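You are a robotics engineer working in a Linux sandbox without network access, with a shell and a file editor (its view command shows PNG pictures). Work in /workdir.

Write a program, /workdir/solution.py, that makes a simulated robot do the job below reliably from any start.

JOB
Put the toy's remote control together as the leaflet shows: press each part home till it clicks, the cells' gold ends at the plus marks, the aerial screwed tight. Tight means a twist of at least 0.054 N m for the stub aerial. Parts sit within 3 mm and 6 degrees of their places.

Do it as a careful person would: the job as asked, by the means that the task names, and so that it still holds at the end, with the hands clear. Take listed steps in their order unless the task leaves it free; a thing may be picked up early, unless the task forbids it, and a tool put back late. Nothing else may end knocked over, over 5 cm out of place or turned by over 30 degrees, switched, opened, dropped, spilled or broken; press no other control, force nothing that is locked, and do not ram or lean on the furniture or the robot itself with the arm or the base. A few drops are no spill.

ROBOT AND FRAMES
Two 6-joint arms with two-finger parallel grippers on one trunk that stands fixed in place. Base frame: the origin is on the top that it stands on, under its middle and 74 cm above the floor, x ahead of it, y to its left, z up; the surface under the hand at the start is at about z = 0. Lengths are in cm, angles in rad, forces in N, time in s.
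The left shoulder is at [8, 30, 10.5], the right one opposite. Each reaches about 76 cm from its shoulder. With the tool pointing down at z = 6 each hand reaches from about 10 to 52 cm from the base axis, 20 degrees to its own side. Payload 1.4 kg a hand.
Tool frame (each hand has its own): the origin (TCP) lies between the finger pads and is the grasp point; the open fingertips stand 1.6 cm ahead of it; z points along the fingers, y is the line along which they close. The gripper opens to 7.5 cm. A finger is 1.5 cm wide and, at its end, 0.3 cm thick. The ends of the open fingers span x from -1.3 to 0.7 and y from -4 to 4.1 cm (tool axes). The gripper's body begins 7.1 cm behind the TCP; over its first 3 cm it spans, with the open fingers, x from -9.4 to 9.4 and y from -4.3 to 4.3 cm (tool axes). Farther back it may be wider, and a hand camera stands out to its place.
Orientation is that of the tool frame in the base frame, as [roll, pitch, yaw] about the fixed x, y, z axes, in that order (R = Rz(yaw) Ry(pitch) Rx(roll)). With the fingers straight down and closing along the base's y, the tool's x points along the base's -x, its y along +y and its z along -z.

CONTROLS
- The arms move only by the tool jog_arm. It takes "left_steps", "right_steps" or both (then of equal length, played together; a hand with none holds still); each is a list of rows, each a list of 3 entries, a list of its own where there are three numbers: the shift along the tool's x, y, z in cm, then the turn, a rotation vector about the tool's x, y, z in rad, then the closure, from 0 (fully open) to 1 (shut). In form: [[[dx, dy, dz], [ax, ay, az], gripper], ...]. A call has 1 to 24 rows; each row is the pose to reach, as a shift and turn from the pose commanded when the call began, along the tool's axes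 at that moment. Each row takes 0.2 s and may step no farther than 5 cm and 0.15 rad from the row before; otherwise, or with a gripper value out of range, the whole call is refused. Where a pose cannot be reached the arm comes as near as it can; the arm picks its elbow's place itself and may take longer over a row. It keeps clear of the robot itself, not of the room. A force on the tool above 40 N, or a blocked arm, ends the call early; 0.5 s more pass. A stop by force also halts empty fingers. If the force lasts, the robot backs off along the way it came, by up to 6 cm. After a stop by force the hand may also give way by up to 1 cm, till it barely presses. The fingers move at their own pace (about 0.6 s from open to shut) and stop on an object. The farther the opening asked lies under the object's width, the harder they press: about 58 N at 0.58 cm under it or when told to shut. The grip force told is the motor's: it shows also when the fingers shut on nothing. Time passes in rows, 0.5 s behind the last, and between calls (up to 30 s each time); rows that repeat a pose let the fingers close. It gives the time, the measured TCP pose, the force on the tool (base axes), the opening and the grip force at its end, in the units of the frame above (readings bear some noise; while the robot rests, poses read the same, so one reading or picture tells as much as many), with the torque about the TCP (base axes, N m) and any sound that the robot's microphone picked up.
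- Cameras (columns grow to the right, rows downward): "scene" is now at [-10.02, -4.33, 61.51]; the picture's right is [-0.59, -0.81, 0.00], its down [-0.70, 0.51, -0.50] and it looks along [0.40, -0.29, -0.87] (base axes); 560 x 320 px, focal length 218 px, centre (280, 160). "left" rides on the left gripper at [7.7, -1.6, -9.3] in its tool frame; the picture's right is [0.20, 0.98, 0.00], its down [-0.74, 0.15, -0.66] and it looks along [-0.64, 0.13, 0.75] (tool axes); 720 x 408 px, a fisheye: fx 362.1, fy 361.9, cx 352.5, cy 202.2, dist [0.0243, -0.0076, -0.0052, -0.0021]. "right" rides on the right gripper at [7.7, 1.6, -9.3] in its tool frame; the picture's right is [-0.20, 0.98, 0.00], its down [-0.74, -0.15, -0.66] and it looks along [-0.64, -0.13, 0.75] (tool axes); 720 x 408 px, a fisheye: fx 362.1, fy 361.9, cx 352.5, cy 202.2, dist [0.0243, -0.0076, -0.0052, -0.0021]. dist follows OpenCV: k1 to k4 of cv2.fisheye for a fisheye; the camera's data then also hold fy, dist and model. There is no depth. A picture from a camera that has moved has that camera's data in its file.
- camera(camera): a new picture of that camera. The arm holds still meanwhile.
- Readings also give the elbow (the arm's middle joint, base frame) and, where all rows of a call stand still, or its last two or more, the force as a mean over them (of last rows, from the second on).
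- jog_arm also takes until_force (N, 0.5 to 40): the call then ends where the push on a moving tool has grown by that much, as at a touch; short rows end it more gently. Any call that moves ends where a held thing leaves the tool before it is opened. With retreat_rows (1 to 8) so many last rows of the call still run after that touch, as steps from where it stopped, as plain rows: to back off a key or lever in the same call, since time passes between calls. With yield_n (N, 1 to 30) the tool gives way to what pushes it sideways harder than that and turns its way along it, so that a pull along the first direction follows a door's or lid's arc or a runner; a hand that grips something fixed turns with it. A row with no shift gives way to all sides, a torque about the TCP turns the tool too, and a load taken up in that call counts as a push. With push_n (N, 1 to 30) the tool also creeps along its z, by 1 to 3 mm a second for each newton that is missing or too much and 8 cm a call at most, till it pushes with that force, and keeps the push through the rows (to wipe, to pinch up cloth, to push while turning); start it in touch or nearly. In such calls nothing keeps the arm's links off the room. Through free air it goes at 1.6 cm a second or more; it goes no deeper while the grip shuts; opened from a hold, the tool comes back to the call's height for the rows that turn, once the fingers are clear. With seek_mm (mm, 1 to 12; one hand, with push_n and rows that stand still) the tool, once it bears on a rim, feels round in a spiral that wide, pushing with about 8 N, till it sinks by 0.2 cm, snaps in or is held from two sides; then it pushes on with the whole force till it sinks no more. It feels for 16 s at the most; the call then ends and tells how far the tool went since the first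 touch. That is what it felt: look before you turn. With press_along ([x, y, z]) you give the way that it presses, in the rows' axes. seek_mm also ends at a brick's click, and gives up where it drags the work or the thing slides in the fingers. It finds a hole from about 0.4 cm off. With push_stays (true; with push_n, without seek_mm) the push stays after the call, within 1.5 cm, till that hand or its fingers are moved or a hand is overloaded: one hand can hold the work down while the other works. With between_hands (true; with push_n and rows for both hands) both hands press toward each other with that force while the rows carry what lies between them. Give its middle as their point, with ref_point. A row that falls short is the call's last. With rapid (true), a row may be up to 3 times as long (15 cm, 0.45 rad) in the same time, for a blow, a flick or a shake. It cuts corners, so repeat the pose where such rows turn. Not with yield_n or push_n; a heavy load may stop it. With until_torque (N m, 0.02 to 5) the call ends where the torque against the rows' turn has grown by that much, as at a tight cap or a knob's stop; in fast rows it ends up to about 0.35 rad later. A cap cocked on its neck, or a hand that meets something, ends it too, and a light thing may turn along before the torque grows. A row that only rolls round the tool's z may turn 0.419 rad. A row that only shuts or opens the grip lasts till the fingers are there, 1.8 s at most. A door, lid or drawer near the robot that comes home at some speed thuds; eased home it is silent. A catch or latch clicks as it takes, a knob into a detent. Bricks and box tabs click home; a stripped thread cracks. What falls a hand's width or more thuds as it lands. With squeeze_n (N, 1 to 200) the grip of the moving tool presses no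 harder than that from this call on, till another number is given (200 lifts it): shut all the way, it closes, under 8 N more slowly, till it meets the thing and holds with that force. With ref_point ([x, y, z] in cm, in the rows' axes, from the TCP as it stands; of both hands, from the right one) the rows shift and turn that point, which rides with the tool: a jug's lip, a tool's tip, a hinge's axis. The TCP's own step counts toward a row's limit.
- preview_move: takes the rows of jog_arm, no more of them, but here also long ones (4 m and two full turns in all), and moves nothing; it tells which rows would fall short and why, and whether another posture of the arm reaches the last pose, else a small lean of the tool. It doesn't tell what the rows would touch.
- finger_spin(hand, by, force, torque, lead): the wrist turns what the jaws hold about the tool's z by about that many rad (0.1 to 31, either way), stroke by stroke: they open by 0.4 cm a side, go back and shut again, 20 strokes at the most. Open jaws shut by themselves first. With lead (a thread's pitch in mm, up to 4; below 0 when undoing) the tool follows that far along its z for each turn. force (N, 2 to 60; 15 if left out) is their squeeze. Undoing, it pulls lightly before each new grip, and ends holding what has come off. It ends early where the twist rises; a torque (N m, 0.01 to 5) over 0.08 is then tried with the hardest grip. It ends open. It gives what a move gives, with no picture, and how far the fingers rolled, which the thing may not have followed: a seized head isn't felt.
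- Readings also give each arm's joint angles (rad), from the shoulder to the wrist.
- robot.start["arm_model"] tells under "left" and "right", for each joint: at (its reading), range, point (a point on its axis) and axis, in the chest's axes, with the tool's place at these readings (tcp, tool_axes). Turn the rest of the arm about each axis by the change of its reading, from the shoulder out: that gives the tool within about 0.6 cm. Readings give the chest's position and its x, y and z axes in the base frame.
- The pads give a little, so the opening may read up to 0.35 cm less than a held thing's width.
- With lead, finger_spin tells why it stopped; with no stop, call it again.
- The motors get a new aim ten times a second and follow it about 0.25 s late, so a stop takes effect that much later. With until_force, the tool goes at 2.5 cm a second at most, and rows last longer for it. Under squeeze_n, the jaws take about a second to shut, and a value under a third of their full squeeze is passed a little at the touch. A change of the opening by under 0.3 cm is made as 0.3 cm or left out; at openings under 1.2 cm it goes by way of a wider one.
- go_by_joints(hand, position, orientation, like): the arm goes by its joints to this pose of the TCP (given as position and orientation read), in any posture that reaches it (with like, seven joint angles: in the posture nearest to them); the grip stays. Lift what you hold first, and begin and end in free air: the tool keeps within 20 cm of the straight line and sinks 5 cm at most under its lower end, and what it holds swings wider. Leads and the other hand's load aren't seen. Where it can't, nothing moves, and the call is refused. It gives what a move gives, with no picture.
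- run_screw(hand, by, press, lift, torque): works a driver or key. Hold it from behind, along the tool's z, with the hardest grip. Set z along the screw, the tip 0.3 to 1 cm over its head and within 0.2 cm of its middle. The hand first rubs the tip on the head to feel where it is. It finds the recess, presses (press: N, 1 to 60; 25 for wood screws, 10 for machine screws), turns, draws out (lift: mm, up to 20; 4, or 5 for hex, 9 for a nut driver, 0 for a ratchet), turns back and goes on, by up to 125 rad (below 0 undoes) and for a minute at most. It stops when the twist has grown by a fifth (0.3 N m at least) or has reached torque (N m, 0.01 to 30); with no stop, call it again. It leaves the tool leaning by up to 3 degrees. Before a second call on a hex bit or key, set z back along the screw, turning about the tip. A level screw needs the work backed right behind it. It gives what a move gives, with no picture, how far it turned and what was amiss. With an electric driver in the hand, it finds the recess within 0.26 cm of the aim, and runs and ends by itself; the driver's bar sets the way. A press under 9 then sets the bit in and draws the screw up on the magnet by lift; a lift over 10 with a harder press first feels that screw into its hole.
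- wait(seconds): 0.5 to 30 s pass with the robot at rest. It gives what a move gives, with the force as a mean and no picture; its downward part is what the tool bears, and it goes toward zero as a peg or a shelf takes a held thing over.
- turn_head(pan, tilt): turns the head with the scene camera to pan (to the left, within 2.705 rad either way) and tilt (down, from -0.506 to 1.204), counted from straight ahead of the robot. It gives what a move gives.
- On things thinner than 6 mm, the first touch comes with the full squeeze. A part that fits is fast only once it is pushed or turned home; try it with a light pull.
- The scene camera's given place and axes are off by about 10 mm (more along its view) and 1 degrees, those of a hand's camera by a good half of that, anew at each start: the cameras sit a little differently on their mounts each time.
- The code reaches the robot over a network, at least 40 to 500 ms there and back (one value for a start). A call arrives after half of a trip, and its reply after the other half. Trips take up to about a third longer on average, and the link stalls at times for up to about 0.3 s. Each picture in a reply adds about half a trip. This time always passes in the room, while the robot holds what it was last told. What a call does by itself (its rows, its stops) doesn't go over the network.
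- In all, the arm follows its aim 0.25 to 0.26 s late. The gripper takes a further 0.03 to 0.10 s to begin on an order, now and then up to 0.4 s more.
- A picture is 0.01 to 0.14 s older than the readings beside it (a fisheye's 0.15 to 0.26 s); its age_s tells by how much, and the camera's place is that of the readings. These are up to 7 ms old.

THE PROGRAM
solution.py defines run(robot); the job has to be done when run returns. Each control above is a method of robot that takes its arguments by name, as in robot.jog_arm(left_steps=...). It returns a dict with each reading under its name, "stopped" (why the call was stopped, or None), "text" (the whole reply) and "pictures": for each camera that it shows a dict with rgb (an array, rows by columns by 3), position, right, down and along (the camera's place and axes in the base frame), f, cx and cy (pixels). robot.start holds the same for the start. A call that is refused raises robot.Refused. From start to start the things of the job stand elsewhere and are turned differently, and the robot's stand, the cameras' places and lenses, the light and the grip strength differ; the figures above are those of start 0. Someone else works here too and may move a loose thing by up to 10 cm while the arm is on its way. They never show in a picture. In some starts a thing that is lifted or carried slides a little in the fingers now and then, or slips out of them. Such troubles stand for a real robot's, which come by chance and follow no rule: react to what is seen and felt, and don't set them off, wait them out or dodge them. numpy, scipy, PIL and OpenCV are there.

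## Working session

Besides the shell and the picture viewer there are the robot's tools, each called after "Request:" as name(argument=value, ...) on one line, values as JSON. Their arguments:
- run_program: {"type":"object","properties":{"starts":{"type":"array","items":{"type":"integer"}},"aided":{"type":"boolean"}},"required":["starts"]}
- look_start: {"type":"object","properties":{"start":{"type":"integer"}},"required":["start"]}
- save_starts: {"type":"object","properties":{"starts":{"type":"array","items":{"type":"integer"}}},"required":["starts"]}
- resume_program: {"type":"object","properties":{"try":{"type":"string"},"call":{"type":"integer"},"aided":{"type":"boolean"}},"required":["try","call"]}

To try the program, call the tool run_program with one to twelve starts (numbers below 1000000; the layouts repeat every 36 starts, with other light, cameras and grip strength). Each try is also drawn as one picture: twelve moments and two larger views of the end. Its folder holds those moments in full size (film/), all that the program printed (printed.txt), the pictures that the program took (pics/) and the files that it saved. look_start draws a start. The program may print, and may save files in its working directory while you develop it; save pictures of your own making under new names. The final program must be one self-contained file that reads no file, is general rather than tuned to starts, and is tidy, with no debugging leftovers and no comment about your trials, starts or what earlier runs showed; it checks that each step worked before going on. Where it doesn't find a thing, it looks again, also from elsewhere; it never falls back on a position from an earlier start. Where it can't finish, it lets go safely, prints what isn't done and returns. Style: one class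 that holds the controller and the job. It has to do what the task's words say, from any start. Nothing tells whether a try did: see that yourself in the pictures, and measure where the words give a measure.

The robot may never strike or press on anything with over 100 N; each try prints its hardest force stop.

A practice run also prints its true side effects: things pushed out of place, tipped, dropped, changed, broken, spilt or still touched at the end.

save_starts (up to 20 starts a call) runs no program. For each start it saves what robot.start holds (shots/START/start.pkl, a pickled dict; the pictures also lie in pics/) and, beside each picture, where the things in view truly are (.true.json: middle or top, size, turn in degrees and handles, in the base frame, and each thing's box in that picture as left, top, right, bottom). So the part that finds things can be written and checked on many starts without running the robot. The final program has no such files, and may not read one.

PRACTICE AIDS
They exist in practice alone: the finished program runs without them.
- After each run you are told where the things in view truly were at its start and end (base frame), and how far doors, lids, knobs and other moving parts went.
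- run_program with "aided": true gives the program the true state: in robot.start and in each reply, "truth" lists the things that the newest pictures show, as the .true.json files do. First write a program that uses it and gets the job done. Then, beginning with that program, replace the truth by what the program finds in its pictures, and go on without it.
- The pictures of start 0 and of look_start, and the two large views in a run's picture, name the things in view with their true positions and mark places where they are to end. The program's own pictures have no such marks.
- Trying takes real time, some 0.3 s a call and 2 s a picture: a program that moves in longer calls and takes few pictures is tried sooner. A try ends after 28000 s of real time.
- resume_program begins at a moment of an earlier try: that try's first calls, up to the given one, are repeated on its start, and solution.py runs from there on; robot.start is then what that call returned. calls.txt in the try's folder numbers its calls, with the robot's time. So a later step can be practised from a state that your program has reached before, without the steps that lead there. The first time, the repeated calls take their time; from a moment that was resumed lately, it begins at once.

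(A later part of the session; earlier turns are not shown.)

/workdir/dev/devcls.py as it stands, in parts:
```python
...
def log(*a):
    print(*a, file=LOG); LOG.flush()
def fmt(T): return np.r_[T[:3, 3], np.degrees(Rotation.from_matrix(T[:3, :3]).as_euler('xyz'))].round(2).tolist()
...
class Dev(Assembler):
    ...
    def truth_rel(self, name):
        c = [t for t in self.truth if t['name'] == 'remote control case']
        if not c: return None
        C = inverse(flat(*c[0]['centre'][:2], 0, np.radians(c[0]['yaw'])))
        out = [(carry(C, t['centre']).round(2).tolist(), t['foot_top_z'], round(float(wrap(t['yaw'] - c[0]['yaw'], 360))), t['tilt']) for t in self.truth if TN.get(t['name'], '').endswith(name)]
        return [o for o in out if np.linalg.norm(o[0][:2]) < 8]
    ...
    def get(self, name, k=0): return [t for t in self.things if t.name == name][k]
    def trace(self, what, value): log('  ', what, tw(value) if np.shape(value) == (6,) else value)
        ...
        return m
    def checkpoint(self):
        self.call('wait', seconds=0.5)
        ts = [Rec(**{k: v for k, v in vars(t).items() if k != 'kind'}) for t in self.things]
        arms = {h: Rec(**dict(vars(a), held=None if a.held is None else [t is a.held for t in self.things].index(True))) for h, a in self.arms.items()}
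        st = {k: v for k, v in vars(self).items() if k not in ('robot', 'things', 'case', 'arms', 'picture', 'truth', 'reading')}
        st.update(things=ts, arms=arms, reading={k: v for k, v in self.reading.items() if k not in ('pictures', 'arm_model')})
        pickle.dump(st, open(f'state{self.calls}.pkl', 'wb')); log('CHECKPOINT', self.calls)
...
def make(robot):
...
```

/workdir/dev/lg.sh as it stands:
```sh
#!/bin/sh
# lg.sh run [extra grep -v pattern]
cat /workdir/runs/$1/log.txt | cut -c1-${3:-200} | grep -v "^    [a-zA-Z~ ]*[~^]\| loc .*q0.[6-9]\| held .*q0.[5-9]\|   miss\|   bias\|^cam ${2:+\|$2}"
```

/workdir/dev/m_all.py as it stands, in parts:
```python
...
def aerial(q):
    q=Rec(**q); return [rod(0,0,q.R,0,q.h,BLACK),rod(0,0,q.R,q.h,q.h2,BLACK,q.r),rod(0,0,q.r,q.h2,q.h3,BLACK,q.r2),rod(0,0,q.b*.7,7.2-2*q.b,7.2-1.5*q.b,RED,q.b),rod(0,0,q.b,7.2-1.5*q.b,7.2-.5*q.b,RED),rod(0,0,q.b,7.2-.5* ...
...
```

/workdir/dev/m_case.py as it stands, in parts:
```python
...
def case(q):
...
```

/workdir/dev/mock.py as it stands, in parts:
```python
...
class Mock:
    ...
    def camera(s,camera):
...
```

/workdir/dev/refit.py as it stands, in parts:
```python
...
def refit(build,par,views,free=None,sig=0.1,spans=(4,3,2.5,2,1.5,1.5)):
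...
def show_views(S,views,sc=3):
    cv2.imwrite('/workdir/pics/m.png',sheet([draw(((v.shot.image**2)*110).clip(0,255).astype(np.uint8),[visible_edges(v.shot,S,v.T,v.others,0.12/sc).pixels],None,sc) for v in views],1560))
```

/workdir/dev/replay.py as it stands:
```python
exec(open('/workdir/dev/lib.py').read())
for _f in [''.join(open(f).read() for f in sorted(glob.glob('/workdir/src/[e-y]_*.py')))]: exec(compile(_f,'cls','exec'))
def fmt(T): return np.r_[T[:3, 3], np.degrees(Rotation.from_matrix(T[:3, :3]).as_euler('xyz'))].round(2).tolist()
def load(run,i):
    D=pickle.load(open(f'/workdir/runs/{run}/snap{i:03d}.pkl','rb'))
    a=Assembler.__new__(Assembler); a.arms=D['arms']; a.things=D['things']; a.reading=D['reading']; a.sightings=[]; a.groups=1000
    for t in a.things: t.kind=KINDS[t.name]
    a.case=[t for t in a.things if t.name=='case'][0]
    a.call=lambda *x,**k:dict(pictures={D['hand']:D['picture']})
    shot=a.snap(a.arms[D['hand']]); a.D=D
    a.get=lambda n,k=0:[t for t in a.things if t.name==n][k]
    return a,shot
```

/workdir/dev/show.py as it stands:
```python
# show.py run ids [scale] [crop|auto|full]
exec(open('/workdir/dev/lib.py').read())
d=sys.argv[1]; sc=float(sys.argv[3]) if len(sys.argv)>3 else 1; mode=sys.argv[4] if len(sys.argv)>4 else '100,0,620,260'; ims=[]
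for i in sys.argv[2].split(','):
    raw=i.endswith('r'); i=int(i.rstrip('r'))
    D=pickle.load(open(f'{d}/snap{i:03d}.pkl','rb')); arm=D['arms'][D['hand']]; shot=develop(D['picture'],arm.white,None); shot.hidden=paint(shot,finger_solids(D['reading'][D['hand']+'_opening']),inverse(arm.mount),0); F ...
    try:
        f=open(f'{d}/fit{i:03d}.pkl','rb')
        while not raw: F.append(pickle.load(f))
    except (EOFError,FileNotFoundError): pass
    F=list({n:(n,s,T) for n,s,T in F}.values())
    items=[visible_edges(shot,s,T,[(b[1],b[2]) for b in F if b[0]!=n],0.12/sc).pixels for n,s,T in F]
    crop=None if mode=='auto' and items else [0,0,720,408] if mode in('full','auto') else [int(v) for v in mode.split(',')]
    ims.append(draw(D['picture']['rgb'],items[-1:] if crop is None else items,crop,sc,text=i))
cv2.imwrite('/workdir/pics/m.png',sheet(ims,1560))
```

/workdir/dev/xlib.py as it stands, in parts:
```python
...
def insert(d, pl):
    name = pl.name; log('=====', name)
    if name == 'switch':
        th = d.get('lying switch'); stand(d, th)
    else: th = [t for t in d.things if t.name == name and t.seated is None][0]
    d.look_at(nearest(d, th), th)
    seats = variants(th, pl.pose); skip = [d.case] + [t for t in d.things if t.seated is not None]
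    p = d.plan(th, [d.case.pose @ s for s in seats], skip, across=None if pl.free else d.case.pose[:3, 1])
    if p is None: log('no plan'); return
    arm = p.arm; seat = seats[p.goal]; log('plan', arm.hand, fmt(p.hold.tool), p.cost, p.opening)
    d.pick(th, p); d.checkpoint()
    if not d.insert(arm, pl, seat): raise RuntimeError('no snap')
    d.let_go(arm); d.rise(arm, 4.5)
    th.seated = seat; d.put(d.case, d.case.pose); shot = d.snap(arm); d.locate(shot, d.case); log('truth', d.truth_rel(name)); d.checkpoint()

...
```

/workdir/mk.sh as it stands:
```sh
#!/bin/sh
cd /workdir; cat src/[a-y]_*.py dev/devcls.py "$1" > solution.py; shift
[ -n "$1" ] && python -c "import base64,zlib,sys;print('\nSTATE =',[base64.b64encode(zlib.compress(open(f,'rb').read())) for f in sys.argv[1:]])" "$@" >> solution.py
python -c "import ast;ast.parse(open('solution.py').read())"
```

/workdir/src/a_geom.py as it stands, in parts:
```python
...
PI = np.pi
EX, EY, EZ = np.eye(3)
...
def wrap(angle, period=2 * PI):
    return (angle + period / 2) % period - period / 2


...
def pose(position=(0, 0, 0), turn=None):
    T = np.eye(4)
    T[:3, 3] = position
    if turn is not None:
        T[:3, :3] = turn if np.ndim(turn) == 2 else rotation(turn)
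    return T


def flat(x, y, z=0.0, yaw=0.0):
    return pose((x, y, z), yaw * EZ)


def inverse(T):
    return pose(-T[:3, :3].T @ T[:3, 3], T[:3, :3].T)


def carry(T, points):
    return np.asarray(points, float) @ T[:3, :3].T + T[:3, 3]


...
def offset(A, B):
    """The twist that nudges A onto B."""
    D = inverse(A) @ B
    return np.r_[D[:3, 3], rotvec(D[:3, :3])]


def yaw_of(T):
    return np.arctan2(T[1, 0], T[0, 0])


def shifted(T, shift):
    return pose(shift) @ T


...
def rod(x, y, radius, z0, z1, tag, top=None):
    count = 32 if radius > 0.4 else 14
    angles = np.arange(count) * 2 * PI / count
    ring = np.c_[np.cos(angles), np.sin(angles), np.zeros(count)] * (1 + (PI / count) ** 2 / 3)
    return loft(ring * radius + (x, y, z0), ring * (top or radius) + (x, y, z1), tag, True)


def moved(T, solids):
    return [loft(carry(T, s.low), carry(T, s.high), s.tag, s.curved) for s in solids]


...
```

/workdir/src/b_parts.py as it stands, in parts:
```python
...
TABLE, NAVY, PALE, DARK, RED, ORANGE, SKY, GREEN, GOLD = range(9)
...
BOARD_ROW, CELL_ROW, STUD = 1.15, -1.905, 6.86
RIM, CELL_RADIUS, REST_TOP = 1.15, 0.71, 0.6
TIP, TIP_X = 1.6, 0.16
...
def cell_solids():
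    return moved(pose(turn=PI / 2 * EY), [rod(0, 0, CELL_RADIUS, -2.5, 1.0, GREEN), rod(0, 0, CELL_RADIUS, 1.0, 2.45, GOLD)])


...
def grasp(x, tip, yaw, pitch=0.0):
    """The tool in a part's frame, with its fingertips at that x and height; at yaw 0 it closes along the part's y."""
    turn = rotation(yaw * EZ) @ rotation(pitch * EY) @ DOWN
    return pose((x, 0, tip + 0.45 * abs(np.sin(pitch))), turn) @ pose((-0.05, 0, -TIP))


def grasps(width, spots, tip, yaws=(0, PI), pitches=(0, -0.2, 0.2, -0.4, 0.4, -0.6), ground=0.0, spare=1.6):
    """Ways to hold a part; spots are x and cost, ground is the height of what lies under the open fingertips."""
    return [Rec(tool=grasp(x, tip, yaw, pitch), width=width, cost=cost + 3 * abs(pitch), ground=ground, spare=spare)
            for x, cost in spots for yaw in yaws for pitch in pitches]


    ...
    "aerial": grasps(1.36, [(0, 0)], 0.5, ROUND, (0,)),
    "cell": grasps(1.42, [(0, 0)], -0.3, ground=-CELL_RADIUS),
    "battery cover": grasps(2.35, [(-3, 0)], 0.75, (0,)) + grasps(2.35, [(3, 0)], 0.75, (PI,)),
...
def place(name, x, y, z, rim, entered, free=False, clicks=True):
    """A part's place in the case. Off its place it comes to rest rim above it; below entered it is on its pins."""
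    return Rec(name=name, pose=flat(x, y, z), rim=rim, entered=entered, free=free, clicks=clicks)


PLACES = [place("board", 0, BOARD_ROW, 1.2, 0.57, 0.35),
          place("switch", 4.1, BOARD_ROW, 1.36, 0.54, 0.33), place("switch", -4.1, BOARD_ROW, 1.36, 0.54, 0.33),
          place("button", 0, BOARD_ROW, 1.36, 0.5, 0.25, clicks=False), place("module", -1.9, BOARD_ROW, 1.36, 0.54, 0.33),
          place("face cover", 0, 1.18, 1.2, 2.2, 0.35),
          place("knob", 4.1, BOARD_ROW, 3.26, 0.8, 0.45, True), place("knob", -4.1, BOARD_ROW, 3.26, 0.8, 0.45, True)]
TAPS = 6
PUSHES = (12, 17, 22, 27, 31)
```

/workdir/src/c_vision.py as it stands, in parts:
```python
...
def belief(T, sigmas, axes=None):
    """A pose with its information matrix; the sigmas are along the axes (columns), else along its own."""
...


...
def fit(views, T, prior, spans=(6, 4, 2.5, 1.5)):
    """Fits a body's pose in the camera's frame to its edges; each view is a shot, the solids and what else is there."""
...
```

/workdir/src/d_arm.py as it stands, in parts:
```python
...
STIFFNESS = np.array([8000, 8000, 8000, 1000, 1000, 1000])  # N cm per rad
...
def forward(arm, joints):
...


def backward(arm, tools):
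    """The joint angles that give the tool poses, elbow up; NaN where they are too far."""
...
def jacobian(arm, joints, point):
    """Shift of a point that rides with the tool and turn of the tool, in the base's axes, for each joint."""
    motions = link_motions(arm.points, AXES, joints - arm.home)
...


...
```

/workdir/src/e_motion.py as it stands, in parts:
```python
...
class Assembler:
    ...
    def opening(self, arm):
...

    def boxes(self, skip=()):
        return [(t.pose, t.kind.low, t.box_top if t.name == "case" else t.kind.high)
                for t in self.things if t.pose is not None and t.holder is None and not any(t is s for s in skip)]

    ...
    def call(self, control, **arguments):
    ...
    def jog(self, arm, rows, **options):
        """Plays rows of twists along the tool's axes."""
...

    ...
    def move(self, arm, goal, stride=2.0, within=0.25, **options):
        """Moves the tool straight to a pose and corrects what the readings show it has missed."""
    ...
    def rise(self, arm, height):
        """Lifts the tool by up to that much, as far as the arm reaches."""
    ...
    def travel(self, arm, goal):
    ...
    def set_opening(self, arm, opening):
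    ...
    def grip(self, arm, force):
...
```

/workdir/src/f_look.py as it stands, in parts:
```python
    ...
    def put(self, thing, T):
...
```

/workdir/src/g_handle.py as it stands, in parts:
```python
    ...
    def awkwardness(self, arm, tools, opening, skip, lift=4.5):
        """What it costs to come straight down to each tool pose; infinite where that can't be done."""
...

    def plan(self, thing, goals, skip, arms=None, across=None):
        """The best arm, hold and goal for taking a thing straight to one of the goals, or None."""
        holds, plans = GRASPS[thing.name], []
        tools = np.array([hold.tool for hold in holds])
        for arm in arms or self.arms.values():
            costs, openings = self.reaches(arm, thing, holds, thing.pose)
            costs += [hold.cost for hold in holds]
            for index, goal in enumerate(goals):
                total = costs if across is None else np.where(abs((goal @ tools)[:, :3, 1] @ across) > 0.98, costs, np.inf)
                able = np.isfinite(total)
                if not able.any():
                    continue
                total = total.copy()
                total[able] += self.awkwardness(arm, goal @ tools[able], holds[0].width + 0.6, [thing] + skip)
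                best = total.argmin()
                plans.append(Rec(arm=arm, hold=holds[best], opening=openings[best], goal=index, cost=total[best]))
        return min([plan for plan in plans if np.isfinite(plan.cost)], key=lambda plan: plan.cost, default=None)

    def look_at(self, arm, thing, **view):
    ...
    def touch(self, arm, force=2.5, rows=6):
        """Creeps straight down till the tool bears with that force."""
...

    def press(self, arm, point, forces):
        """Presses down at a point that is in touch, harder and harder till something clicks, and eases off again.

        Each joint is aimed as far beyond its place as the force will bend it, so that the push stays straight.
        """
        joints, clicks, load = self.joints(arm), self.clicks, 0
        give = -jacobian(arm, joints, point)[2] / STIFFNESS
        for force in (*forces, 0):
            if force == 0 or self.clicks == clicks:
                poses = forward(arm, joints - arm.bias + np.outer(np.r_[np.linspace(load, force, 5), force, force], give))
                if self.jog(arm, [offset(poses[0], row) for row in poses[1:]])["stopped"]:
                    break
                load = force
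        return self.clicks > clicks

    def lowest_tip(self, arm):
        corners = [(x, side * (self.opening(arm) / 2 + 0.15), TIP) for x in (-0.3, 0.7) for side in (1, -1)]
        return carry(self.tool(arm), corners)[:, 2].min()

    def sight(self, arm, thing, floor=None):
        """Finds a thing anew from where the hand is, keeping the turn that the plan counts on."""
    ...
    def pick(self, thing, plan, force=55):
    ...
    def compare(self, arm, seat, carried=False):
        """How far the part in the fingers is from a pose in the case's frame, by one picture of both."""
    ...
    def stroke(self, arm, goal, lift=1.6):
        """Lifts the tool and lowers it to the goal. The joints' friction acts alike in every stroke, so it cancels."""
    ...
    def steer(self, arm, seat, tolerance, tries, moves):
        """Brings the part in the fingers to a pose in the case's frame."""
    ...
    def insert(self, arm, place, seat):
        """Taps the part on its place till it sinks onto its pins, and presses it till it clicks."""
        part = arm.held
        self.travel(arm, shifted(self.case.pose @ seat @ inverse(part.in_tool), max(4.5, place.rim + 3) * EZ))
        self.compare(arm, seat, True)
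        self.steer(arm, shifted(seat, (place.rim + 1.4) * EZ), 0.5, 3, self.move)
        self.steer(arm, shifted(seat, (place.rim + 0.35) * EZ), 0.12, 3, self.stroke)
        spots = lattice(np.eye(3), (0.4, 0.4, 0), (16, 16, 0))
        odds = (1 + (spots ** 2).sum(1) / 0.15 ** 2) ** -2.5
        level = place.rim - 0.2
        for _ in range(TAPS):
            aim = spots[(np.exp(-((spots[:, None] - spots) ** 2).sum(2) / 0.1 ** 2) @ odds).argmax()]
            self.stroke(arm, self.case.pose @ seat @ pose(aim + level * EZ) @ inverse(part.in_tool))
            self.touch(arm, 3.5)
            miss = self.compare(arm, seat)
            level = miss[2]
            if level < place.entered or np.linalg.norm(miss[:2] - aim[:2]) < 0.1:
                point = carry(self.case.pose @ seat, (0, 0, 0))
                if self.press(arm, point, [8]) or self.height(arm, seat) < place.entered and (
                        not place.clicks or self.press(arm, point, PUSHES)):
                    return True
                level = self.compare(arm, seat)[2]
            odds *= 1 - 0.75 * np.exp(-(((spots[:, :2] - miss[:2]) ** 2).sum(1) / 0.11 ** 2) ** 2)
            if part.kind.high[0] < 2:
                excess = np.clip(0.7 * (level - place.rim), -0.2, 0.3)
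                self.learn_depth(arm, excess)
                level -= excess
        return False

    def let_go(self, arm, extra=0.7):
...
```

```bash
cd /workdir && cat runs/031_start61/log.txt | grep -v "grip c\| loc" | cut -c1-190
```

```text
   rest 0.016 sd 0.021 c 607 yaw -2.784 T [0.07, 0.01, 0.03] F [1.7, -1.0, 2.2] o 1.26 55.2 [6.93, 1.21, 3.48, -179.85, 0.17, -145.52]
truth [([6.79, 1.24, 6.3], [2.7, 9.9], -30, 0)] [([32.9, 7.5, 1.7], -12.0)]
   A 0.193 sd 0.036 c 617 yaw 1.538 T [0.11, -0.08, 0.15] F [-1.1, 0.3, 11.1] o 1.29 54.6 [5.58, 2.0, 3.39, -177.01, -3.16, 102.1]
truth [([7.01, 1.15, 6.3], [2.6, 9.9], -87, 3)] [([34.7, 13.7, 2.1], -60.0)]
   unl 0.129 sd 0.022 c 627 yaw 1.531 T [0.04, -0.01, 0.13] F [0.6, -0.5, 3.1] o 1.29 54.5 [5.67, 2.0, 3.54, -177.49, -2.99, 101.71]
truth [([6.99, 1.27, 6.3], [2.6, 9.9], -86, 3)] [([34.8, 13.6, 2.1], -61.0)]
truth [([6.98, 1.16, 6.3], [2.7, 10.0], -87, 3)] [([34.1, 13.3, 2.1], -66.0)]
   regrip -0.018 sd 0.024 c 644 yaw -2.581 T [-0.02, -0.03, 0.0] F [0.5, -0.9, 0.5] o 0.0 42.4 [6.73, 1.22, 3.35, 179.77, -0.2, -133.79]
truth [([6.95, 1.28, 6.3], [2.7, 9.9], -86, 3)] [([34.1, 13.3, 2.1], -67.0)]
   B 0.059 sd 0.017 c 654 yaw 2.22 T [0.15, 0.16, 0.06] F [1.1, 0.0, 6.4] o 0.0 42.5 [6.26, 1.37, 2.63, 179.99, -2.62, 141.26]
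truth [([7.05, 1.25, 6.3], [2.6, 9.9], -86, 3)] [([34.1, 13.3, 2.1], -67.0)]
truth [([7.01, 1.15, 6.3], [2.7, 9.9], -87, 3)] [([34.1, 13.3, 2.1], -67.0)]
   C 0.018 sd 0.010 c 675 yaw 2.906 T [0.01, 0.03, 0.02] F [-0.4, 0.5, 6.7] o 0.0 42.3 [6.49, 1.23, 2.56, 178.86, -1.71, -179.41]
truth [([7.01, 1.15, 6.3], [2.6, 9.9], -87, 3)] [([34.1, 13.3, 2.1], -67.0)]
truth [([7.01, 1.15, 6.3], [2.7, 9.9], -87, 3)] [([34.1, 13.3, 2.1], -67.0)]
   D 0.019 sd 0.030 c 696 yaw 2.902 T [0.03, 0.04, -0.03] F [-1.0, 0.9, 3.7] o 0.0 42.6 [6.5, 1.23, 2.61, 179.3, -1.47, -179.64]
truth [([6.95, 1.28, 6.3], [2.6, 9.9], -87, 3)] [([34.1, 13.2, 2.1], -67.0)]
truth [([6.92, 1.19, 6.3], [2.7, 9.9], -87, 3)] [([34.1, 13.2, 2.1], -67.0)]
   E 0.006 sd 0.013 c 715 yaw -3.074 T [-0.01, 0.0, 0.01] F [-1.7, -0.1, 0.0] o 0.0 42.3 [7.07, 1.44, 2.7, 179.54, -0.02, -162.06]
truth [([6.95, 1.28, 6.3], [2.7, 9.9], -87, 3)] [([34.1, 13.2, 2.1], -67.0)]
truth [([6.95, 1.28, 6.3], [2.7, 9.9], -87, 3)] [([34.1, 13.2, 2.1], -67.0)]
truth [([6.95, 1.28, 6.3], [2.7, 9.9], -87, 3)] [([34.1, 13.2, 2.1], -67.0)]
CHECKPOINT 731
```

```bash
cd /workdir && export OMP_NUM_THREADS=1 && cat dev/refit.py dev/r_aer.py dev/mont.py; ls runs/008_start25 | head -50 | tr '\n' ' '; ls pics
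```

```text
exec(open('/workdir/dev/replay.py').read())
from scipy.spatial import cKDTree
def old_shot(f):
    D=pickle.load(open(f,'rb')); h,p=list(D['r']['pictures'].items())[0]; s=int(f.split('start')[1].split('/')[0]); st=pickle.load(open(f'/workdir/shots/{s}/start.pkl','rb'))
    arm=Rec(hand=h); Assembler.calibrate_camera(Rec(reading=st,opening=lambda a:7.5),arm,st['pictures'][h])
    shot=develop(p,arm.white,tool_of(D['prev'],h)@arm.mount); shot.hidden=paint(shot,finger_solids(7.5),inverse(arm.mount)); shot.hidden[345:]=True; shot.truth=D['r']['truth']
    return shot
def refit(build,par,views,free=None,sig=0.1,spans=(4,3,2.5,2,1.5,1.5)):
    "views: Rec(shot,T,prior,others); build(par)->solids"
    free=free or list(par); par=dict(par); p0=dict(par)
    for span in spans:
        S=build(par); SS=[build(dict(par,**{k:par[k]+0.02})) for k in free]
        n=len(free); H=np.eye(n)/sig**2; g=np.array([(par[k]-p0[k])/sig**2 for k in free]); back=[]; Q=[]
        for v in views:
            sp=np.linalg.norm(v.T[:3,3])*2/v.shot.lens.focal[0]; e=visible_edges(v.shot,S,v.T,v.others,sp); sh,sure=match(v.shot,e,span)
            m,J=edge_equations(v.shot.lens,v.T,e,e.pixels+sh[:,None]*e.normals); w=sure/(1+(m/(span/3))**2); w*=min(1,100/w.sum())/0.16; Q.append(((abs(m)<1)&(sure>.25)).mean())
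            def near(s):
                P,D=edge_points(s,inverse(v.T)[:3,3],0.01); i=cKDTree(np.c_[P,.1*abs(D)]).query(np.c_[e.points,.1*abs(D0)])[1]; return (project(v.shot.lens,carry(v.T,P[i]))*e.normals).sum(1)
            P,D=edge_points(S,inverse(v.T)[:3,3],0.01); D0=D[cKDTree(P).query(e.points)[1]]
            b=near(S); K=np.stack([(near(s)-b)/0.02 for s in SS],1)
            A=J.T@(J*w[:,None])+v.prior.information; B=J.T@(K*w[:,None]); a=J.T@(w*m)+v.prior.information@offset(v.prior.pose,v.T)
            H+=K.T@(K*w[:,None])-B.T@np.linalg.solve(A,B); g+=K.T@(w*m)-B.T@np.linalg.solve(A,a); back.append((A,B,a))
        d=-np.linalg.solve(H,g)
        for k,x in zip(free,d): par[k]+=x
        for v,(A,B,a) in zip(views,back): v.T=nudge(v.T,-np.linalg.solve(A,a+B@d))
    print({k:(round(par[k],3),round(s,3)) for k,s in zip(free,np.sqrt(np.diag(np.linalg.inv(H))))},np.round(Q,2))
    return par
def show_views(S,views,sc=3):
    cv2.imwrite('/workdir/pics/m.png',sheet([draw(((v.shot.image**2)*110).clip(0,255).astype(np.uint8),[visible_edges(v.shot,S,v.T,v.others,0.12/sc).pixels],None,sc) for v in views],1560))
exec(open('/workdir/dev/refit.py').read())
def build(p):
    globals().update(p)
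    return [rod(0,0,r0,0,h0,DARK),rod(0,0,r1,h0,h1,DARK),rod(0,0,r1,h1,h2,DARK,r2),rod(0,0,r3,h2,h3,DARK,r4),rod(0,0,b0,h3,h4,RED,b1),rod(0,0,b1,h4,h5,RED),rod(0,0,b1,h5,7.2,RED,b2)]
par=dict(r0=.6,h0=.7,r1=.68,h1=1.7,h2=2.0,r2=.35,r3=.3,h3=6.55,r4=.2,b0=.22,h4=6.7,b1=.33,h5=7.0,b2=.15)
V=[]; S=build(par)
def add(shot,W):
    T=inverse(shot.camera)@W; view=inverse(shot.camera)
    _,T=search(shot,S,[DARK],T,lattice(view[:3,:3],(2.5,2.5,0),(12,12,0))); r=fit([(shot,S,[])],T,belief(T,[1,1,.6,.04,.04,.01]),(10,6,4,2.5))
    print(r.quality,fmt(shot.camera@r.pose))
    if r.quality>.55: V.append(Rec(shot=shot,T=r.pose,prior=belief(T,[1,1,.6,.03,.03,.01]),others=[]))
for f in glob.glob('runs/008*/*aerial*'):
    shot=old_shot(f); t=[t for t in shot.truth if 'aerial' in t['name']][0]; add(shot,flat(*t['centre'][:2],0.6))
for i in (104,105,106,107):
    a,shot=load('026_start61',i); add(shot,flat(33.9,21.4,0.6))
par=refit(build,par,V,sig=0.2)
for v in V: print(fmt(v.shot.camera@v.T))
show_views(build(par),V[-8:],2.5)
import pickle,glob,cv2,numpy as np,sys
# mont.py dir out ids [crop x0,y0,x1,y1] [scale] [cols]
d,out,ids=sys.argv[1:4]
crop=[int(v) for v in sys.argv[4].split(',')] if len(sys.argv)>4 else [0,0,720,408]
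sc=float(sys.argv[5]) if len(sys.argv)>5 else 1; cols=int(sys.argv[6]) if len(sys.argv)>6 else 2
ims=[]
for i in ids.split(','):
    f=glob.glob(f'{d}/snap{int(i):03d}*pkl')[0]
    p=list(pickle.load(open(f,'rb'))['r']['pictures'].values())[0]
    im=p['rgb'][crop[1]:crop[3],crop[0]:crop[2],::-1]
    im=(255*(im/255.)**0.65).astype(np.uint8)
    im=cv2.resize(im,None,fx=sc,fy=sc,interpolation=cv2.INTER_CUBIC); cv2.putText(im,i,(4,16),0,0.6,(0,255,255)); ims.append(im)
while len(ims)%cols: ims.append(ims[0]*0)
cv2.imwrite(f'pics/{out}.png',np.vstack([np.hstack(ims[k:k+cols]) for k in range(0,len(ims),cols)]))
calls.txt film film.png pics printed.txt snap000_right_g.pkl snap001_left_g.pkl snap002_right_g.pkl snap003_left_g.pkl snap004_right_g.pkl snap005_left_g.pkl snap006_right_remote-control-case.pkl snap007_right_remote-control-case.pkl snap008_right_remote-control-case.pkl snap009_right_remote-control-case.pkl snap010_right_remote-control-case.pkl snap011_right_remote-control-case.pkl snap012_right_remote-control-case.pkl snap013_right_horn-button.pkl snap014_right_horn-button.pkl snap015_right_lever-switch.pkl snap016_right_lever-switch.pkl snap017_right_face-cover.pkl snap018_right_face-cover.pkl snap019_right_face-cover.pkl snap020_right_face-cover.pkl snap021_right_lever-knob.pkl snap022_right_lever-knob.pkl snap023_right_lever-knob.pkl snap024_right_lever-knob.pkl snap025_right_battery-cover.pkl snap026_right_battery-cover.pkl snap027_right_battery-cover.pkl snap028_right_battery-cover.pkl snap029_left_remote-control-case.pkl snap030_left_remote-control-case.pkl snap031_left_remote-control-case.pkl snap032_left_remote-control-case.pkl snap033_left_remote-control-case.pkl snap034_left_remote-control-case.pkl snap035_left_remote-control-case.pkl snap036_left_remote-control-case.pkl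 snap037_left_battery-cell.pkl snap038_left_battery-cell.pkl snap039_left_circuit-board.pkl snap040_left_circuit-board.pkl snap041_left_circuit-board.pkl snap042_left_face-cover.pkl snap043_left_face-cover.pkl snap044_left_face-cover.pkl layouts.png
leaf0.png
leaf1.png
leaf2.png
leaf3.png
m.png
m1.png
m2.png
p.png
ref_circuit-board.png
ref_lever-switch.png
```

```bash
cd /workdir && python - <<'E'
p='src/g_handle.py'; s=open(p).read()
a=s.index('    def press(self'); b=s.index('    def lowest_tip')
s=s[:a]+'''    def bear(self, arm, start, end, turn=0.0):
        """Takes the downward force at the fingertips from start to end, and turns them clockwise about the upright.

        Each joint is aimed as far beyond its place as the force will bend it, so that the push stays straight.
        """
        tool = self.tool(arm)
        tips = pose(carry(tool, (0.05, 0, TIP)))
        shares = np.r_[np.linspace(0, 1, 5), 1, 1]
        joints = backward(arm, np.array([tips @ flat(0, 0, 0, -turn * share) @ inverse(tips) @ tool for share in shares]))
        joints -= [(start + share * (end - start)) * jacobian(arm, posture, tips[:3, 3])[2] / STIFFNESS
                   for share, posture in zip(shares, joints)]
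        poses = forward(arm, joints - arm.bias)
        return not self.jog(arm, [offset(poses[0], row) for row in poses[1:]])["stopped"]

    def press(self, arm, forces):
        """Presses on what the tool touches, harder and harder till something clicks, and eases off again."""
        clicks, load = self.clicks, 0
        for force in forces:
            load = force if self.bear(arm, load, force) else 0
            if self.clicks > clicks or not load:
                break
        self.bear(arm, load, 0)
        return self.clicks > clicks

'''+s[b:]
s=s.replace('''                point = carry(self.case.pose @ seat, (0, 0, 0))
                if self.press(arm, point, [8]) or''','''                if self.press(arm, [8]) or''').replace('self.press(arm, point, PUSHES)','self.press(arm, PUSHES)')
s=s.replace('def plan(self, thing, goals, skip, arms=None, across=None):','def plan(self, thing, goals, skip, arms=None, ways=None):')
s=s.replace('total = costs if across is None else np.where(abs((goal @ tools)[:, :3, 1] @ across) > 0.98, costs, np.inf)','total = costs if ways is None else np.where(((goal @ tools)[:, :3, 1] @ ways.T).max(1) > 0.96, costs, np.inf)')
s+='''
    # ------------------------------------------------------------ the aerial's thread

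    def on_stud(self, yaw):
        """The tool with its fingertips around the aerial's foot; at yaw 0 they flare away from the knob beside it."""
        return self.case.pose @ flat(STUD, BOARD_ROW) @ grasp(0, 3.4, yaw)

    def sweep(self, arm):
        """The first and the last yaw of the longest clockwise stroke that the arm can make on the aerial."""
        yaws = np.arange(1.8, -1.9, -0.2)
        costs = self.awkwardness(arm, np.array([self.on_stud(yaw) for yaw in yaws]), 2.0, self.remote(), 1.5)
        spans = [(a, b) for a in range(len(yaws)) for b in range(a, min(a + 13, len(yaws))) if (costs[a:b + 1] < 1.3).all()]
        a, b = max(spans, key=lambda span: span[1] - span[0] - 0.01 * abs(yaws[span[0]] + yaws[span[1]]), default=(0, 0))
        return yaws[a], yaws[b]

    def regrip(self, arm, yaw):
        self.set_opening(arm, 2.0)
        self.move(arm, shifted(self.tool(arm), 1.2 * EZ), within=1)
        self.move(arm, shifted(self.on_stud(yaw), 1.2 * EZ), within=0.3)
        self.sight(arm, self.case)
        self.move(arm, self.on_stud(yaw), within=0.15)
        self.grip(arm, GRIP)
        if abs(self.opening(arm) - 1.28) > 0.25:
            raise RuntimeError("the fingers missed the aerial")

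    def screw(self, arm):
        """Turns the aerial down its thread till it is tight, and gives the twist that it took.

        The hand bears down meanwhile, which keeps the case from turning along. The twist is counted
        from what is read while the thread runs free.
        """
        free, stiff, left, twist = [], 0, 0, 0
        for count in range(150):
            step = 0.2 if stiff else 0.4
            if left < step - 0.01:
                first, last = self.sweep(arm)
                if count:
                    self.bear(arm, BEARING, 0)
                    self.regrip(arm, first)
                self.bear(arm, 0, BEARING)
                left = first - last
            self.bear(arm, BEARING, BEARING, step)
            left -= step
            free.append(self.reading[arm.hand + "_torque"][2])
            twist = free[-1] - np.median(free)
            if count > 12 and (stiff or twist > 0.03):
                twist = np.mean([self.call("wait", seconds=0.5)[arm.hand + "_torque"][2] for _ in range(8)]) - np.median(free)
                stiff = stiff + 1 if twist > 0.03 else 0
                self.trace("twist", (count, round(twist, 3), round(np.median(free), 3)))
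                if twist > 1.4 * TIGHT or stiff > 4:
                    break
        self.bear(arm, BEARING, 0)
        return twist
'''
open(p,'w').write(s)
p='src/e_motion.py'; s=open(p).read()
s=s.replace('''    def boxes(self''','''    def remote(self):
        """The case and what has been fitted to it."""
        return [self.case] + [t for t in self.things if t.seated is not None]

    def boxes(self''')
open(p,'w').write(s)
p='src/b_parts.py'; s=open(p).read()
s=s.replace('''3.26, 0.8, 0.45, True)]''','''3.26, 0.8, 0.45, True),
          place("aerial", STUD, BOARD_ROW, 3.0, 0.4, 0.2, True, clicks=False)]''')
s+='''GRIP, BEARING, TIGHT = 55, 15, 0.054
'''
open(p,'w').write(s)
p='dev/xlib.py'; s=open(p).read()
s=s.replace('across=None if pl.free else d.case.pose[:3, 1]','ways=None if pl.free else np.outer((1, -1), d.case.pose[:3, 1])')
open(p,'w').write(s)
E
cp dev/xlib.py dev/x9.py; cat >> dev/x9.py <<'E'

def run(robot):
    d, fresh = make(robot)
    try:
        arm = d.arms['left']; th = arm.held; pl = PLACES[8]
        first, last = d.sweep(arm); log('sweep', first, last)
        seat = flat(STUD, BOARD_ROW, 3.0, yaw_of(inverse(d.case.pose) @ d.on_stud(first) @ th.in_tool))
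        log('insert', d.insert(arm, pl, seat))
        arm.held = th.holder = None; th.seated = flat(STUD, BOARD_ROW, 2.8); d.put(d.case, d.case.pose)
        log('twist', d.screw(arm)); th.seated = flat(STUD, BOARD_ROW, 2.63)
        d.set_opening(arm, 2.0); d.rise(arm, 9); d.sight(arm, d.case); log('truth', d.truth_rel('aerial')); d.checkpoint()
        for k in (0, 1):
            th = d.get('cell', k)
            for dist, h in ((16, 0), (15, 1.3), (15, -1.3)): d.look_at(arm, th, distance=dist, heading=h)
        th = d.get('battery cover')
        for dist, h in ((18, 0), (18, 1.3)): d.look_at(arm, th, distance=dist, heading=h)
        d.checkpoint()
    except Exception: log(traceback.format_exc())
E
python - <<'E'
p='/workdir/dev/devcls.py'; s=open(p).read()
s=s.replace("    def checkpoint(self):","    def regrip(self, arm, yaw):\n        super().regrip(arm, yaw); log('regrip', self.truth_rel('aerial'), fmt(self.case.pose))\n    def checkpoint(self):")
open(p,'w').write(s)
E
./mk.sh dev/x9.py runs/027_start61/state427.pkl
```

```text
(no output)
```

Request:
resume_program(try="027_start61", call=427, aided=true)

```text
start 61: the program ran to its end; ended at 1101 s after 295 calls; force stops 0; side effects: none; picture: runs/032_start61/film.png
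truly, at the start (base frame, cm): remote control case middle [32.3, 6.2, 1.7], turned -4.0 degrees; horn button middle [37.1, -27.5, 0.9], turned -15.0 degrees; battery cell middle [16.2, 31.4, 0.7], turned -97.0 degrees; battery cell middle [23.2, 28.0, 0.7], turned -129.0 degrees; circuit board middle [39.9, 28.1, 2.0], turned -86.0 degrees; lever switch middle [26.0, -36.6, 1.0], turned 26.0 degrees; lever switch middle [45.4, -3.3, 1.0], turned -114.0 degrees; radio module middle [16.6, -20.1, 0.5], turned 58.0 degrees; face cover middle [17.8, -0.4, 0.7], turned -85.0 degrees; lever knob middle [28.5, -1.9, 0.6], turned -68.0 degrees; lever knob middle [37.9, -17.6, 0.6], turned 11.0 degrees; stub aerial middle [34.2, 21.0, 4.2], turned -86.0 degrees; battery cover middle [39.4, -9.2, 0.6], turned -175.0 degrees; parts rest middle [36.8, 26.9, 0.8], turned -86.0 degrees; remote control leaflet middle [60.9, -6.9, 13.3], turned -89.0 degrees
truly, at the end (base frame, cm): remote control case middle [33.7, 10.8, 1.7], turned -44.0 degrees; horn button middle [34.5, 11.7, 2.2], turned 29.0 degrees; battery cell middle [23.2, 28.0, 0.7], turned -129.0 degrees; lever switch middle [37.5, 8.8, 2.7], turned -133.0 degrees; lever switch middle [31.5, 14.5, 2.7], turned -133.0 degrees; face cover middle [34.5, 11.7, 1.9], turned -44.0 degrees; lever knob middle [37.5, 8.8, 3.9], turned -22.0 degrees; lever knob middle [31.5, 14.5, 3.9], turned 112.0 degrees; stub aerial middle [39.5, 7.0, 6.3], turned -61.0 degrees; battery cover middle [39.4, -9.2, 0.6], turned -175.0 degrees; remote control leaflet middle [60.9, -6.9, 13.3], turned -89.0 degrees; parts rest middle [36.8, 26.9, 0.8], turned -86.0 degrees
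```

```bash
cd /workdir && dev/lg.sh 032_start61 "grip c\|loc.*case"; grep "loc.*cell\|loc.*cover" runs/032_start61/log.txt
```

```text
sweep 1.2000000000000002 -1.199999999999999
   touch c439 6.93 1.09 3.38 0.02 -0.32 -21.27 F 0.4 -0.4 4.0 o 1.29
   TAP c440 7.0 1.13 3.4 0.06 -0.43 -21.15 F 0.4 -0.4 4.0 o 1.29
      truth [([6.94, 1.09, 7.0], [3.4, 10.6], -18, 1)] case [32.4, 6.48, -0.06, -0.37, -0.24, -3.41]
   touch c442 6.9 1.17 2.94 0.01 -0.2 -21.15 F 1.2 0.2 4.1 o 1.29
   TAP c443 6.84 1.27 2.99 0.69 0.08 -20.91 F 1.2 0.2 4.1 o 1.29
      truth [([6.83, 1.18, 6.6], [3.0, 10.2], -18, 0)] case [32.43, 6.4, -0.08, -0.8, -0.21, -3.66]
   press c444 6.83 1.38 2.85 0.8 0.08 -20.91 F -0.5 -0.3 9.5 o 1.29
   press c445 6.81 1.22 2.97 0.5 -0.14 -21.02 F -0.1 -0.4 3.4 o 1.29
insert True
regrip [([6.71, 1.29, 6.5], [2.9, 10.1], -154, 0)] [32.45, 6.45, -0.01, -0.51, -0.46, -3.92]
regrip [([6.82, 1.2, 6.5], [2.9, 10.1], 70, 0)] [32.58, 6.41, 0.01, -0.71, -0.57, -4.2]
   twist (17, np.float64(0.012), np.float64(0.01))
regrip [([6.82, 1.2, 6.5], [2.9, 10.1], -67, 0)] [32.55, 6.44, -0.0, -0.68, -0.48, -4.75]
regrip [([6.81, 1.22, 6.5], [2.9, 10.1], 157, 0)] [32.61, 6.55, -0.0, -0.57, -0.55, -5.02]
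   twist (27, np.float64(0.005), np.float64(0.01))
regrip [([6.81, 1.22, 6.4], [2.8, 10.0], 20, 0)] [32.55, 6.54, 0.05, -0.5, -0.46, -5.61]
regrip [([6.8, 1.24, 6.4], [2.8, 10.0], -117, 0)] [32.67, 6.68, -0.02, -0.54, -0.36, -6.12]
regrip [([6.81, 1.14, 6.4], [2.8, 10.0], 106, 0)] [32.72, 6.73, -0.01, -0.44, -0.34, -6.44]
   twist (43, np.float64(-0.006), np.float64(0.02))
   twist (45, np.float64(-0.018), np.float64(0.02))
regrip [([6.81, 1.16, 6.3], [2.7, 9.9], -30, 0)] [32.78, 6.73, -0.02, -0.37, -0.45, -7.14]
regrip [([6.81, 1.16, 6.3], [2.7, 9.9], -168, 0)] [32.81, 6.82, 0.0, -0.3, -0.3, -7.45]
regrip [([6.81, 1.16, 6.3], [2.7, 9.9], 55, 0)] [32.82, 6.87, 0.02, -0.26, -0.44, -7.6]
   twist (63, np.float64(0.064), np.float64(0.015))
   twist (64, np.float64(0.059), np.float64(0.02))
   twist (65, np.float64(0.039), np.float64(0.02))
   twist (66, np.float64(0.014), np.float64(0.02))
regrip [([6.82, 1.27, 6.3], [2.7, 9.9], -17, 0)] [33.05, 10.5, 0.01, 0.13, -0.31, -38.15]
   twist (67, np.float64(0.105), np.float64(0.02))
twist 0.105
truth [([6.79, 1.27, 6.3], [2.7, 9.9], -18, 0)]
CHECKPOINT 705
CHECKPOINT 722
 loc 127 c707 l cell q0.82 s0.67 n142 [15.33, 32.18, -0.17, 0.12, -1.29, -96.38]
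 loc 128 c709 l cell q0.84 s0.66 n161 [15.16, 32.19, 0.17, -0.03, -1.08, -96.09]
 loc 129 c711 l cell q0.87 s0.67 n160 [15.7, 32.15, 0.06, -0.01, -0.91, -97.06]
 loc 130 c713 l cell q0.75 s0.60 n123 [23.77, 28.78, 0.1, -0.12, -0.73, -129.1]
 loc 131 c715 l cell q0.72 s0.67 n140 [23.4, 29.18, 0.25, -0.07, -0.65, -128.72]
 loc 132 c717 l cell q0.83 s0.55 n146 [23.77, 27.82, 0.56, -0.1, -0.47, -129.7]
 loc 133 c719 l battery cover q0.97 s0.92 n390 [39.78, -9.41, -0.06, -0.06, 0.65, -173.96]
 loc 134 c721 l battery cover q0.97 s0.91 n331 [39.85, -9.34, 0.06, -0.3, -0.83, -174.16]
```

```bash
cd /workdir && python - <<'E'
p='src/g_handle.py'; s=open(p).read()
s=s.replace("shares = np.r_[np.linspace(0, 1, 5), 1, 1]","shares = np.r_[np.linspace(0, 1, max(5, int(turn / 0.125) + 2)), 1, 1]")
a=s.index('    def screw(self')
s=s[:a]+'''    def twist(self, arm):
        return np.mean([self.call("wait", seconds=0.5)[arm.hand + "_torque"][2] for _ in range(8)])

    def screw(self, arm):
        """Turns the aerial down its thread till it is tight, and gives the twist that it took.

        The hand bears down meanwhile, which keeps the case from turning along. The twist is counted
        from what is read while the thread runs free.
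        """
        free, left = [], THREAD - 0.7
        while left > 0.05:
            first, last = self.sweep(arm)
            turn, before = min(max(first - last, 0.4), left), yaw_of(self.case.pose)
            self.bear(arm, 0, 10)
            self.bear(arm, 10, 10, turn)
            free.append(self.twist(arm))
            self.bear(arm, 10, 0)
            self.regrip(arm, self.sweep(arm)[0])
            left = left - turn if wrap(before - yaw_of(self.case.pose)) < 0.5 * turn + 0.1 else 0
        self.trace("free", np.round(free, 3))
        most, before = 0, yaw_of(self.case.pose)
        for _ in range(16):
            self.bear(arm, 0, 19)
            for _ in range(4):
                self.bear(arm, 19, 19, 0.12)
                most = max(most, self.twist(arm) - np.median(free))
                self.trace("twist", round(most, 3))
                if most > 1.5 * TIGHT:
                    break
            self.bear(arm, 19, 0)
            if most > 1.5 * TIGHT or most > 1.2 * TIGHT and wrap(before - yaw_of(self.case.pose)) > 0.3:
                break
            self.regrip(arm, self.sweep(arm)[0])
        return most
'''
open(p,'w').write(s)
p='src/b_parts.py'; s=open(p).read()
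s=s.replace('GRIP, BEARING, TIGHT = 55, 15, 0.054','GRIP, THREAD, TIGHT = 55, 8 * PI, 0.054')
open(p,'w').write(s)
E
export OMP_NUM_THREADS=1; python dev/show.py runs/032_start61 127,128,129,130,131,132,127r,131r 4 auto
```

```text
(no output)
```

View /workdir/pics/m.png

```text
read_image /workdir/pics/m.png failed: ret.returncode=1, ret.stderr=b'convert: the picture is 1560x4344 pixels; each side may be at most 4096\n'
```

```bash
cd /workdir && export OMP_NUM_THREADS=1; python dev/show.py runs/032_start61 127,128,129,130,131,132 3.5 auto
```

```text
(no output)
```

View /workdir/pics/m.png

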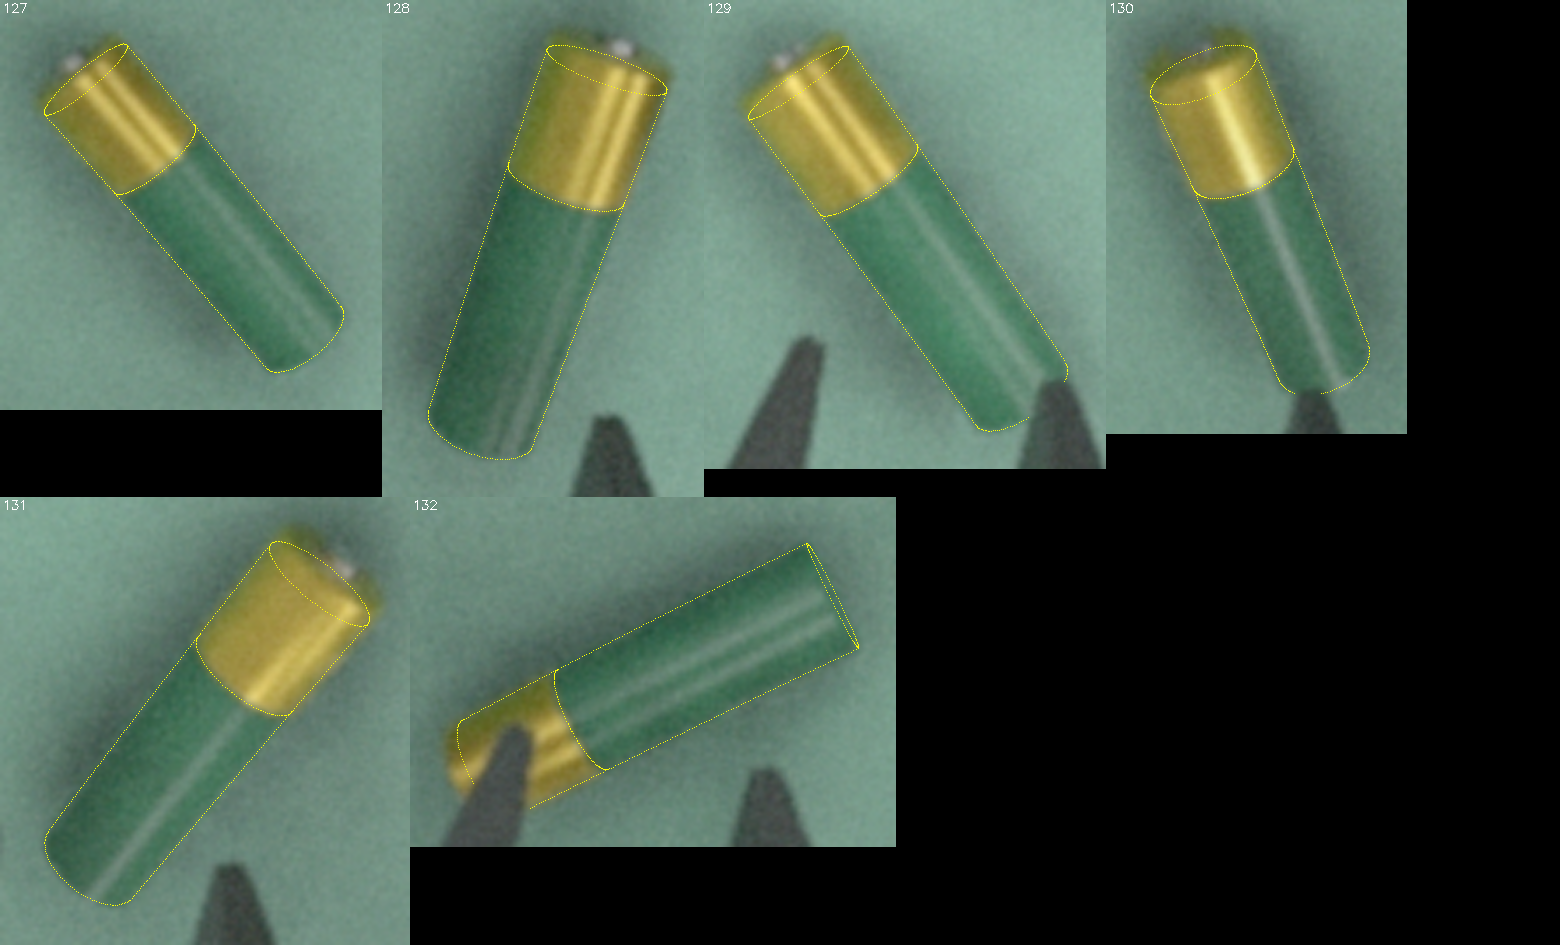

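```bash
cd /workdir && export OMP_NUM_THREADS=1; cat > dev/r_cell.py <<'E'
exec(open('/workdir/dev/refit.py').read())
def build(p):
    globals().update(p)
    return moved(pose(turn=PI / 2 * EY), [rod(0, 0, r0, -2.5, s0, GREEN), rod(0, 0, r1, s0, e0, GOLD)])
par=dict(r0=.7,r1=.7,s0=.88,e0=2.4)
V=[]; S=build(par)
for i in range(127,133):
    a,shot=load('032_start61',i); f=open(f'runs/032_start61/fit{i}.pkl','rb'); T=pickle.load(f)[2]
    if i==127: print([t for t in a.D['truth'] if 'cell' in t['name']])
    W=shot.camera@T; T[:3,3]*=(0.7-shot.camera[2,3])/(W[2,3]-shot.camera[2,3])
    r=fit([(shot,S,[])],T,belief(T,[1,1,.3,.01,.03,.1]),(6,4,2.5))
    V.append(Rec(shot=shot,T=r.pose,prior=belief(T,[1,1,.25,.01,.03,.1]),others=[]))
par=refit(build,par,V,sig=0.2)
for v in V: print(fmt(v.shot.camera@v.T))
show_views(build(par),V,3)
E
python dev/r_cell.py
```

```text
[{'name': 'battery cell', 'centre': [16.2, 31.4, 0.7], 'size': [5.0, 1.4, 1.4], 'yaw': -97.0, 'tilt': 0, 'foot_top_z': [0.0, 1.4]}, {'name': 'battery cell', 'centre': [23.2, 28.0, 0.7], 'size': [5.0, 1.4, 1.4], 'yaw': -129.0, 'tilt': 0, 'foot_top_z': [0.0, 1.4]}]
{'r0': (np.float64(0.674), np.float64(0.002)), 'r1': (np.float64(0.69), np.float64(0.002)), 's0': (np.float64(0.862), np.float64(0.013)), 'e0': (np.float64(2.5), np.float64(0.018))} [0.89 0.85 0.87 0.82 0.81 0.8 ]
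[15.23, 31.93, 0.22, 0.16, -0.33, -96.5]
[15.19, 31.83, 0.48, 0.03, -0.62, -96.47]
[15.53, 31.88, 0.45, 0.02, 0.22, -96.92]
[23.28, 28.59, 0.4, -0.28, 0.15, -128.92]
[23.16, 28.8, 0.7, -0.13, -0.47, -128.73]
[23.49, 28.08, 0.99, -0.23, 1.05, -128.55]
```

```bash
cd /workdir && python - <<'E'
p='src/b_parts.py'; s=open(p).read()
s=s.replace("[rod(0, 0, CELL_RADIUS, -2.5, 1.0, GREEN), rod(0, 0, CELL_RADIUS, 1.0, 2.45, GOLD)]","[rod(0, 0, 0.68, -2.5, 0.86, GREEN), rod(0, 0, 0.695, 0.86, 2.5, GOLD)]")
s=s.replace("RIM, CELL_RADIUS, REST_TOP = 1.15, 0.71, 0.6","RIM, CELL_RADIUS, REST_TOP = 1.15, 0.69, 0.6")
s=s.replace('"cell": grasps(1.42, [(0, 0)], -0.3, ground=-CELL_RADIUS)','"cell": grasps(1.38, [(0, 0)], -0.2, ground=-CELL_RADIUS)')
open(p,'w').write(s)
E
cp dev/xlib.py dev/x10.py; cat >> dev/x10.py <<'E'

def run(robot):
    d, fresh = make(robot)
    try:
        for x in (2.81, -2.81):
            th = [t for t in d.things if t.name == 'cell' and t.seated is None][0]
            seat = flat(x, CELL_ROW, 1.36); tilted = seat @ pose(turn=0.15 * EX)
            p = d.plan(th, [d.case.pose @ tilted], [t for t in d.remote() if t.name != 'aerial'])
            if p is None: log('no plan'); continue
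            arm = p.arm; log('plan', arm.hand, fmt(p.hold.tool), p.cost, p.opening)
            d.pick(th, p); th.in_tool = th.anchor = th.in_tool @ inverse(tilted) @ seat; d.checkpoint()
            d.travel(arm, shifted(d.case.pose @ seat @ inverse(th.in_tool), 4.5 * EZ)); d.compare(arm, seat, True)
            d.steer(arm, shifted(seat, 2.6 * EZ), 0.3, 3, d.move)
            d.steer(arm, shifted(seat, 1.6 * EZ), 0.12, 3, d.stroke)
            d.stroke(arm, d.case.pose @ seat @ pose(0.9 * EZ) @ inverse(th.in_tool)); d.touch(arm, 3.5); d.compare(arm, seat)
            log('press', d.press(arm, (6, 10, 14, 18, 22))); d.compare(arm, seat)
            d.let_go(arm, 0.4); d.rise(arm, 4.5); th.seated = seat; d.put(d.case, d.case.pose); d.sight(arm, d.case); log('truth', d.truth_rel('cell')); d.checkpoint()
    except Exception: log(traceback.format_exc())
E
./mk.sh dev/x10.py runs/032_start61/state722.pkl
```

```text
(no output)
```

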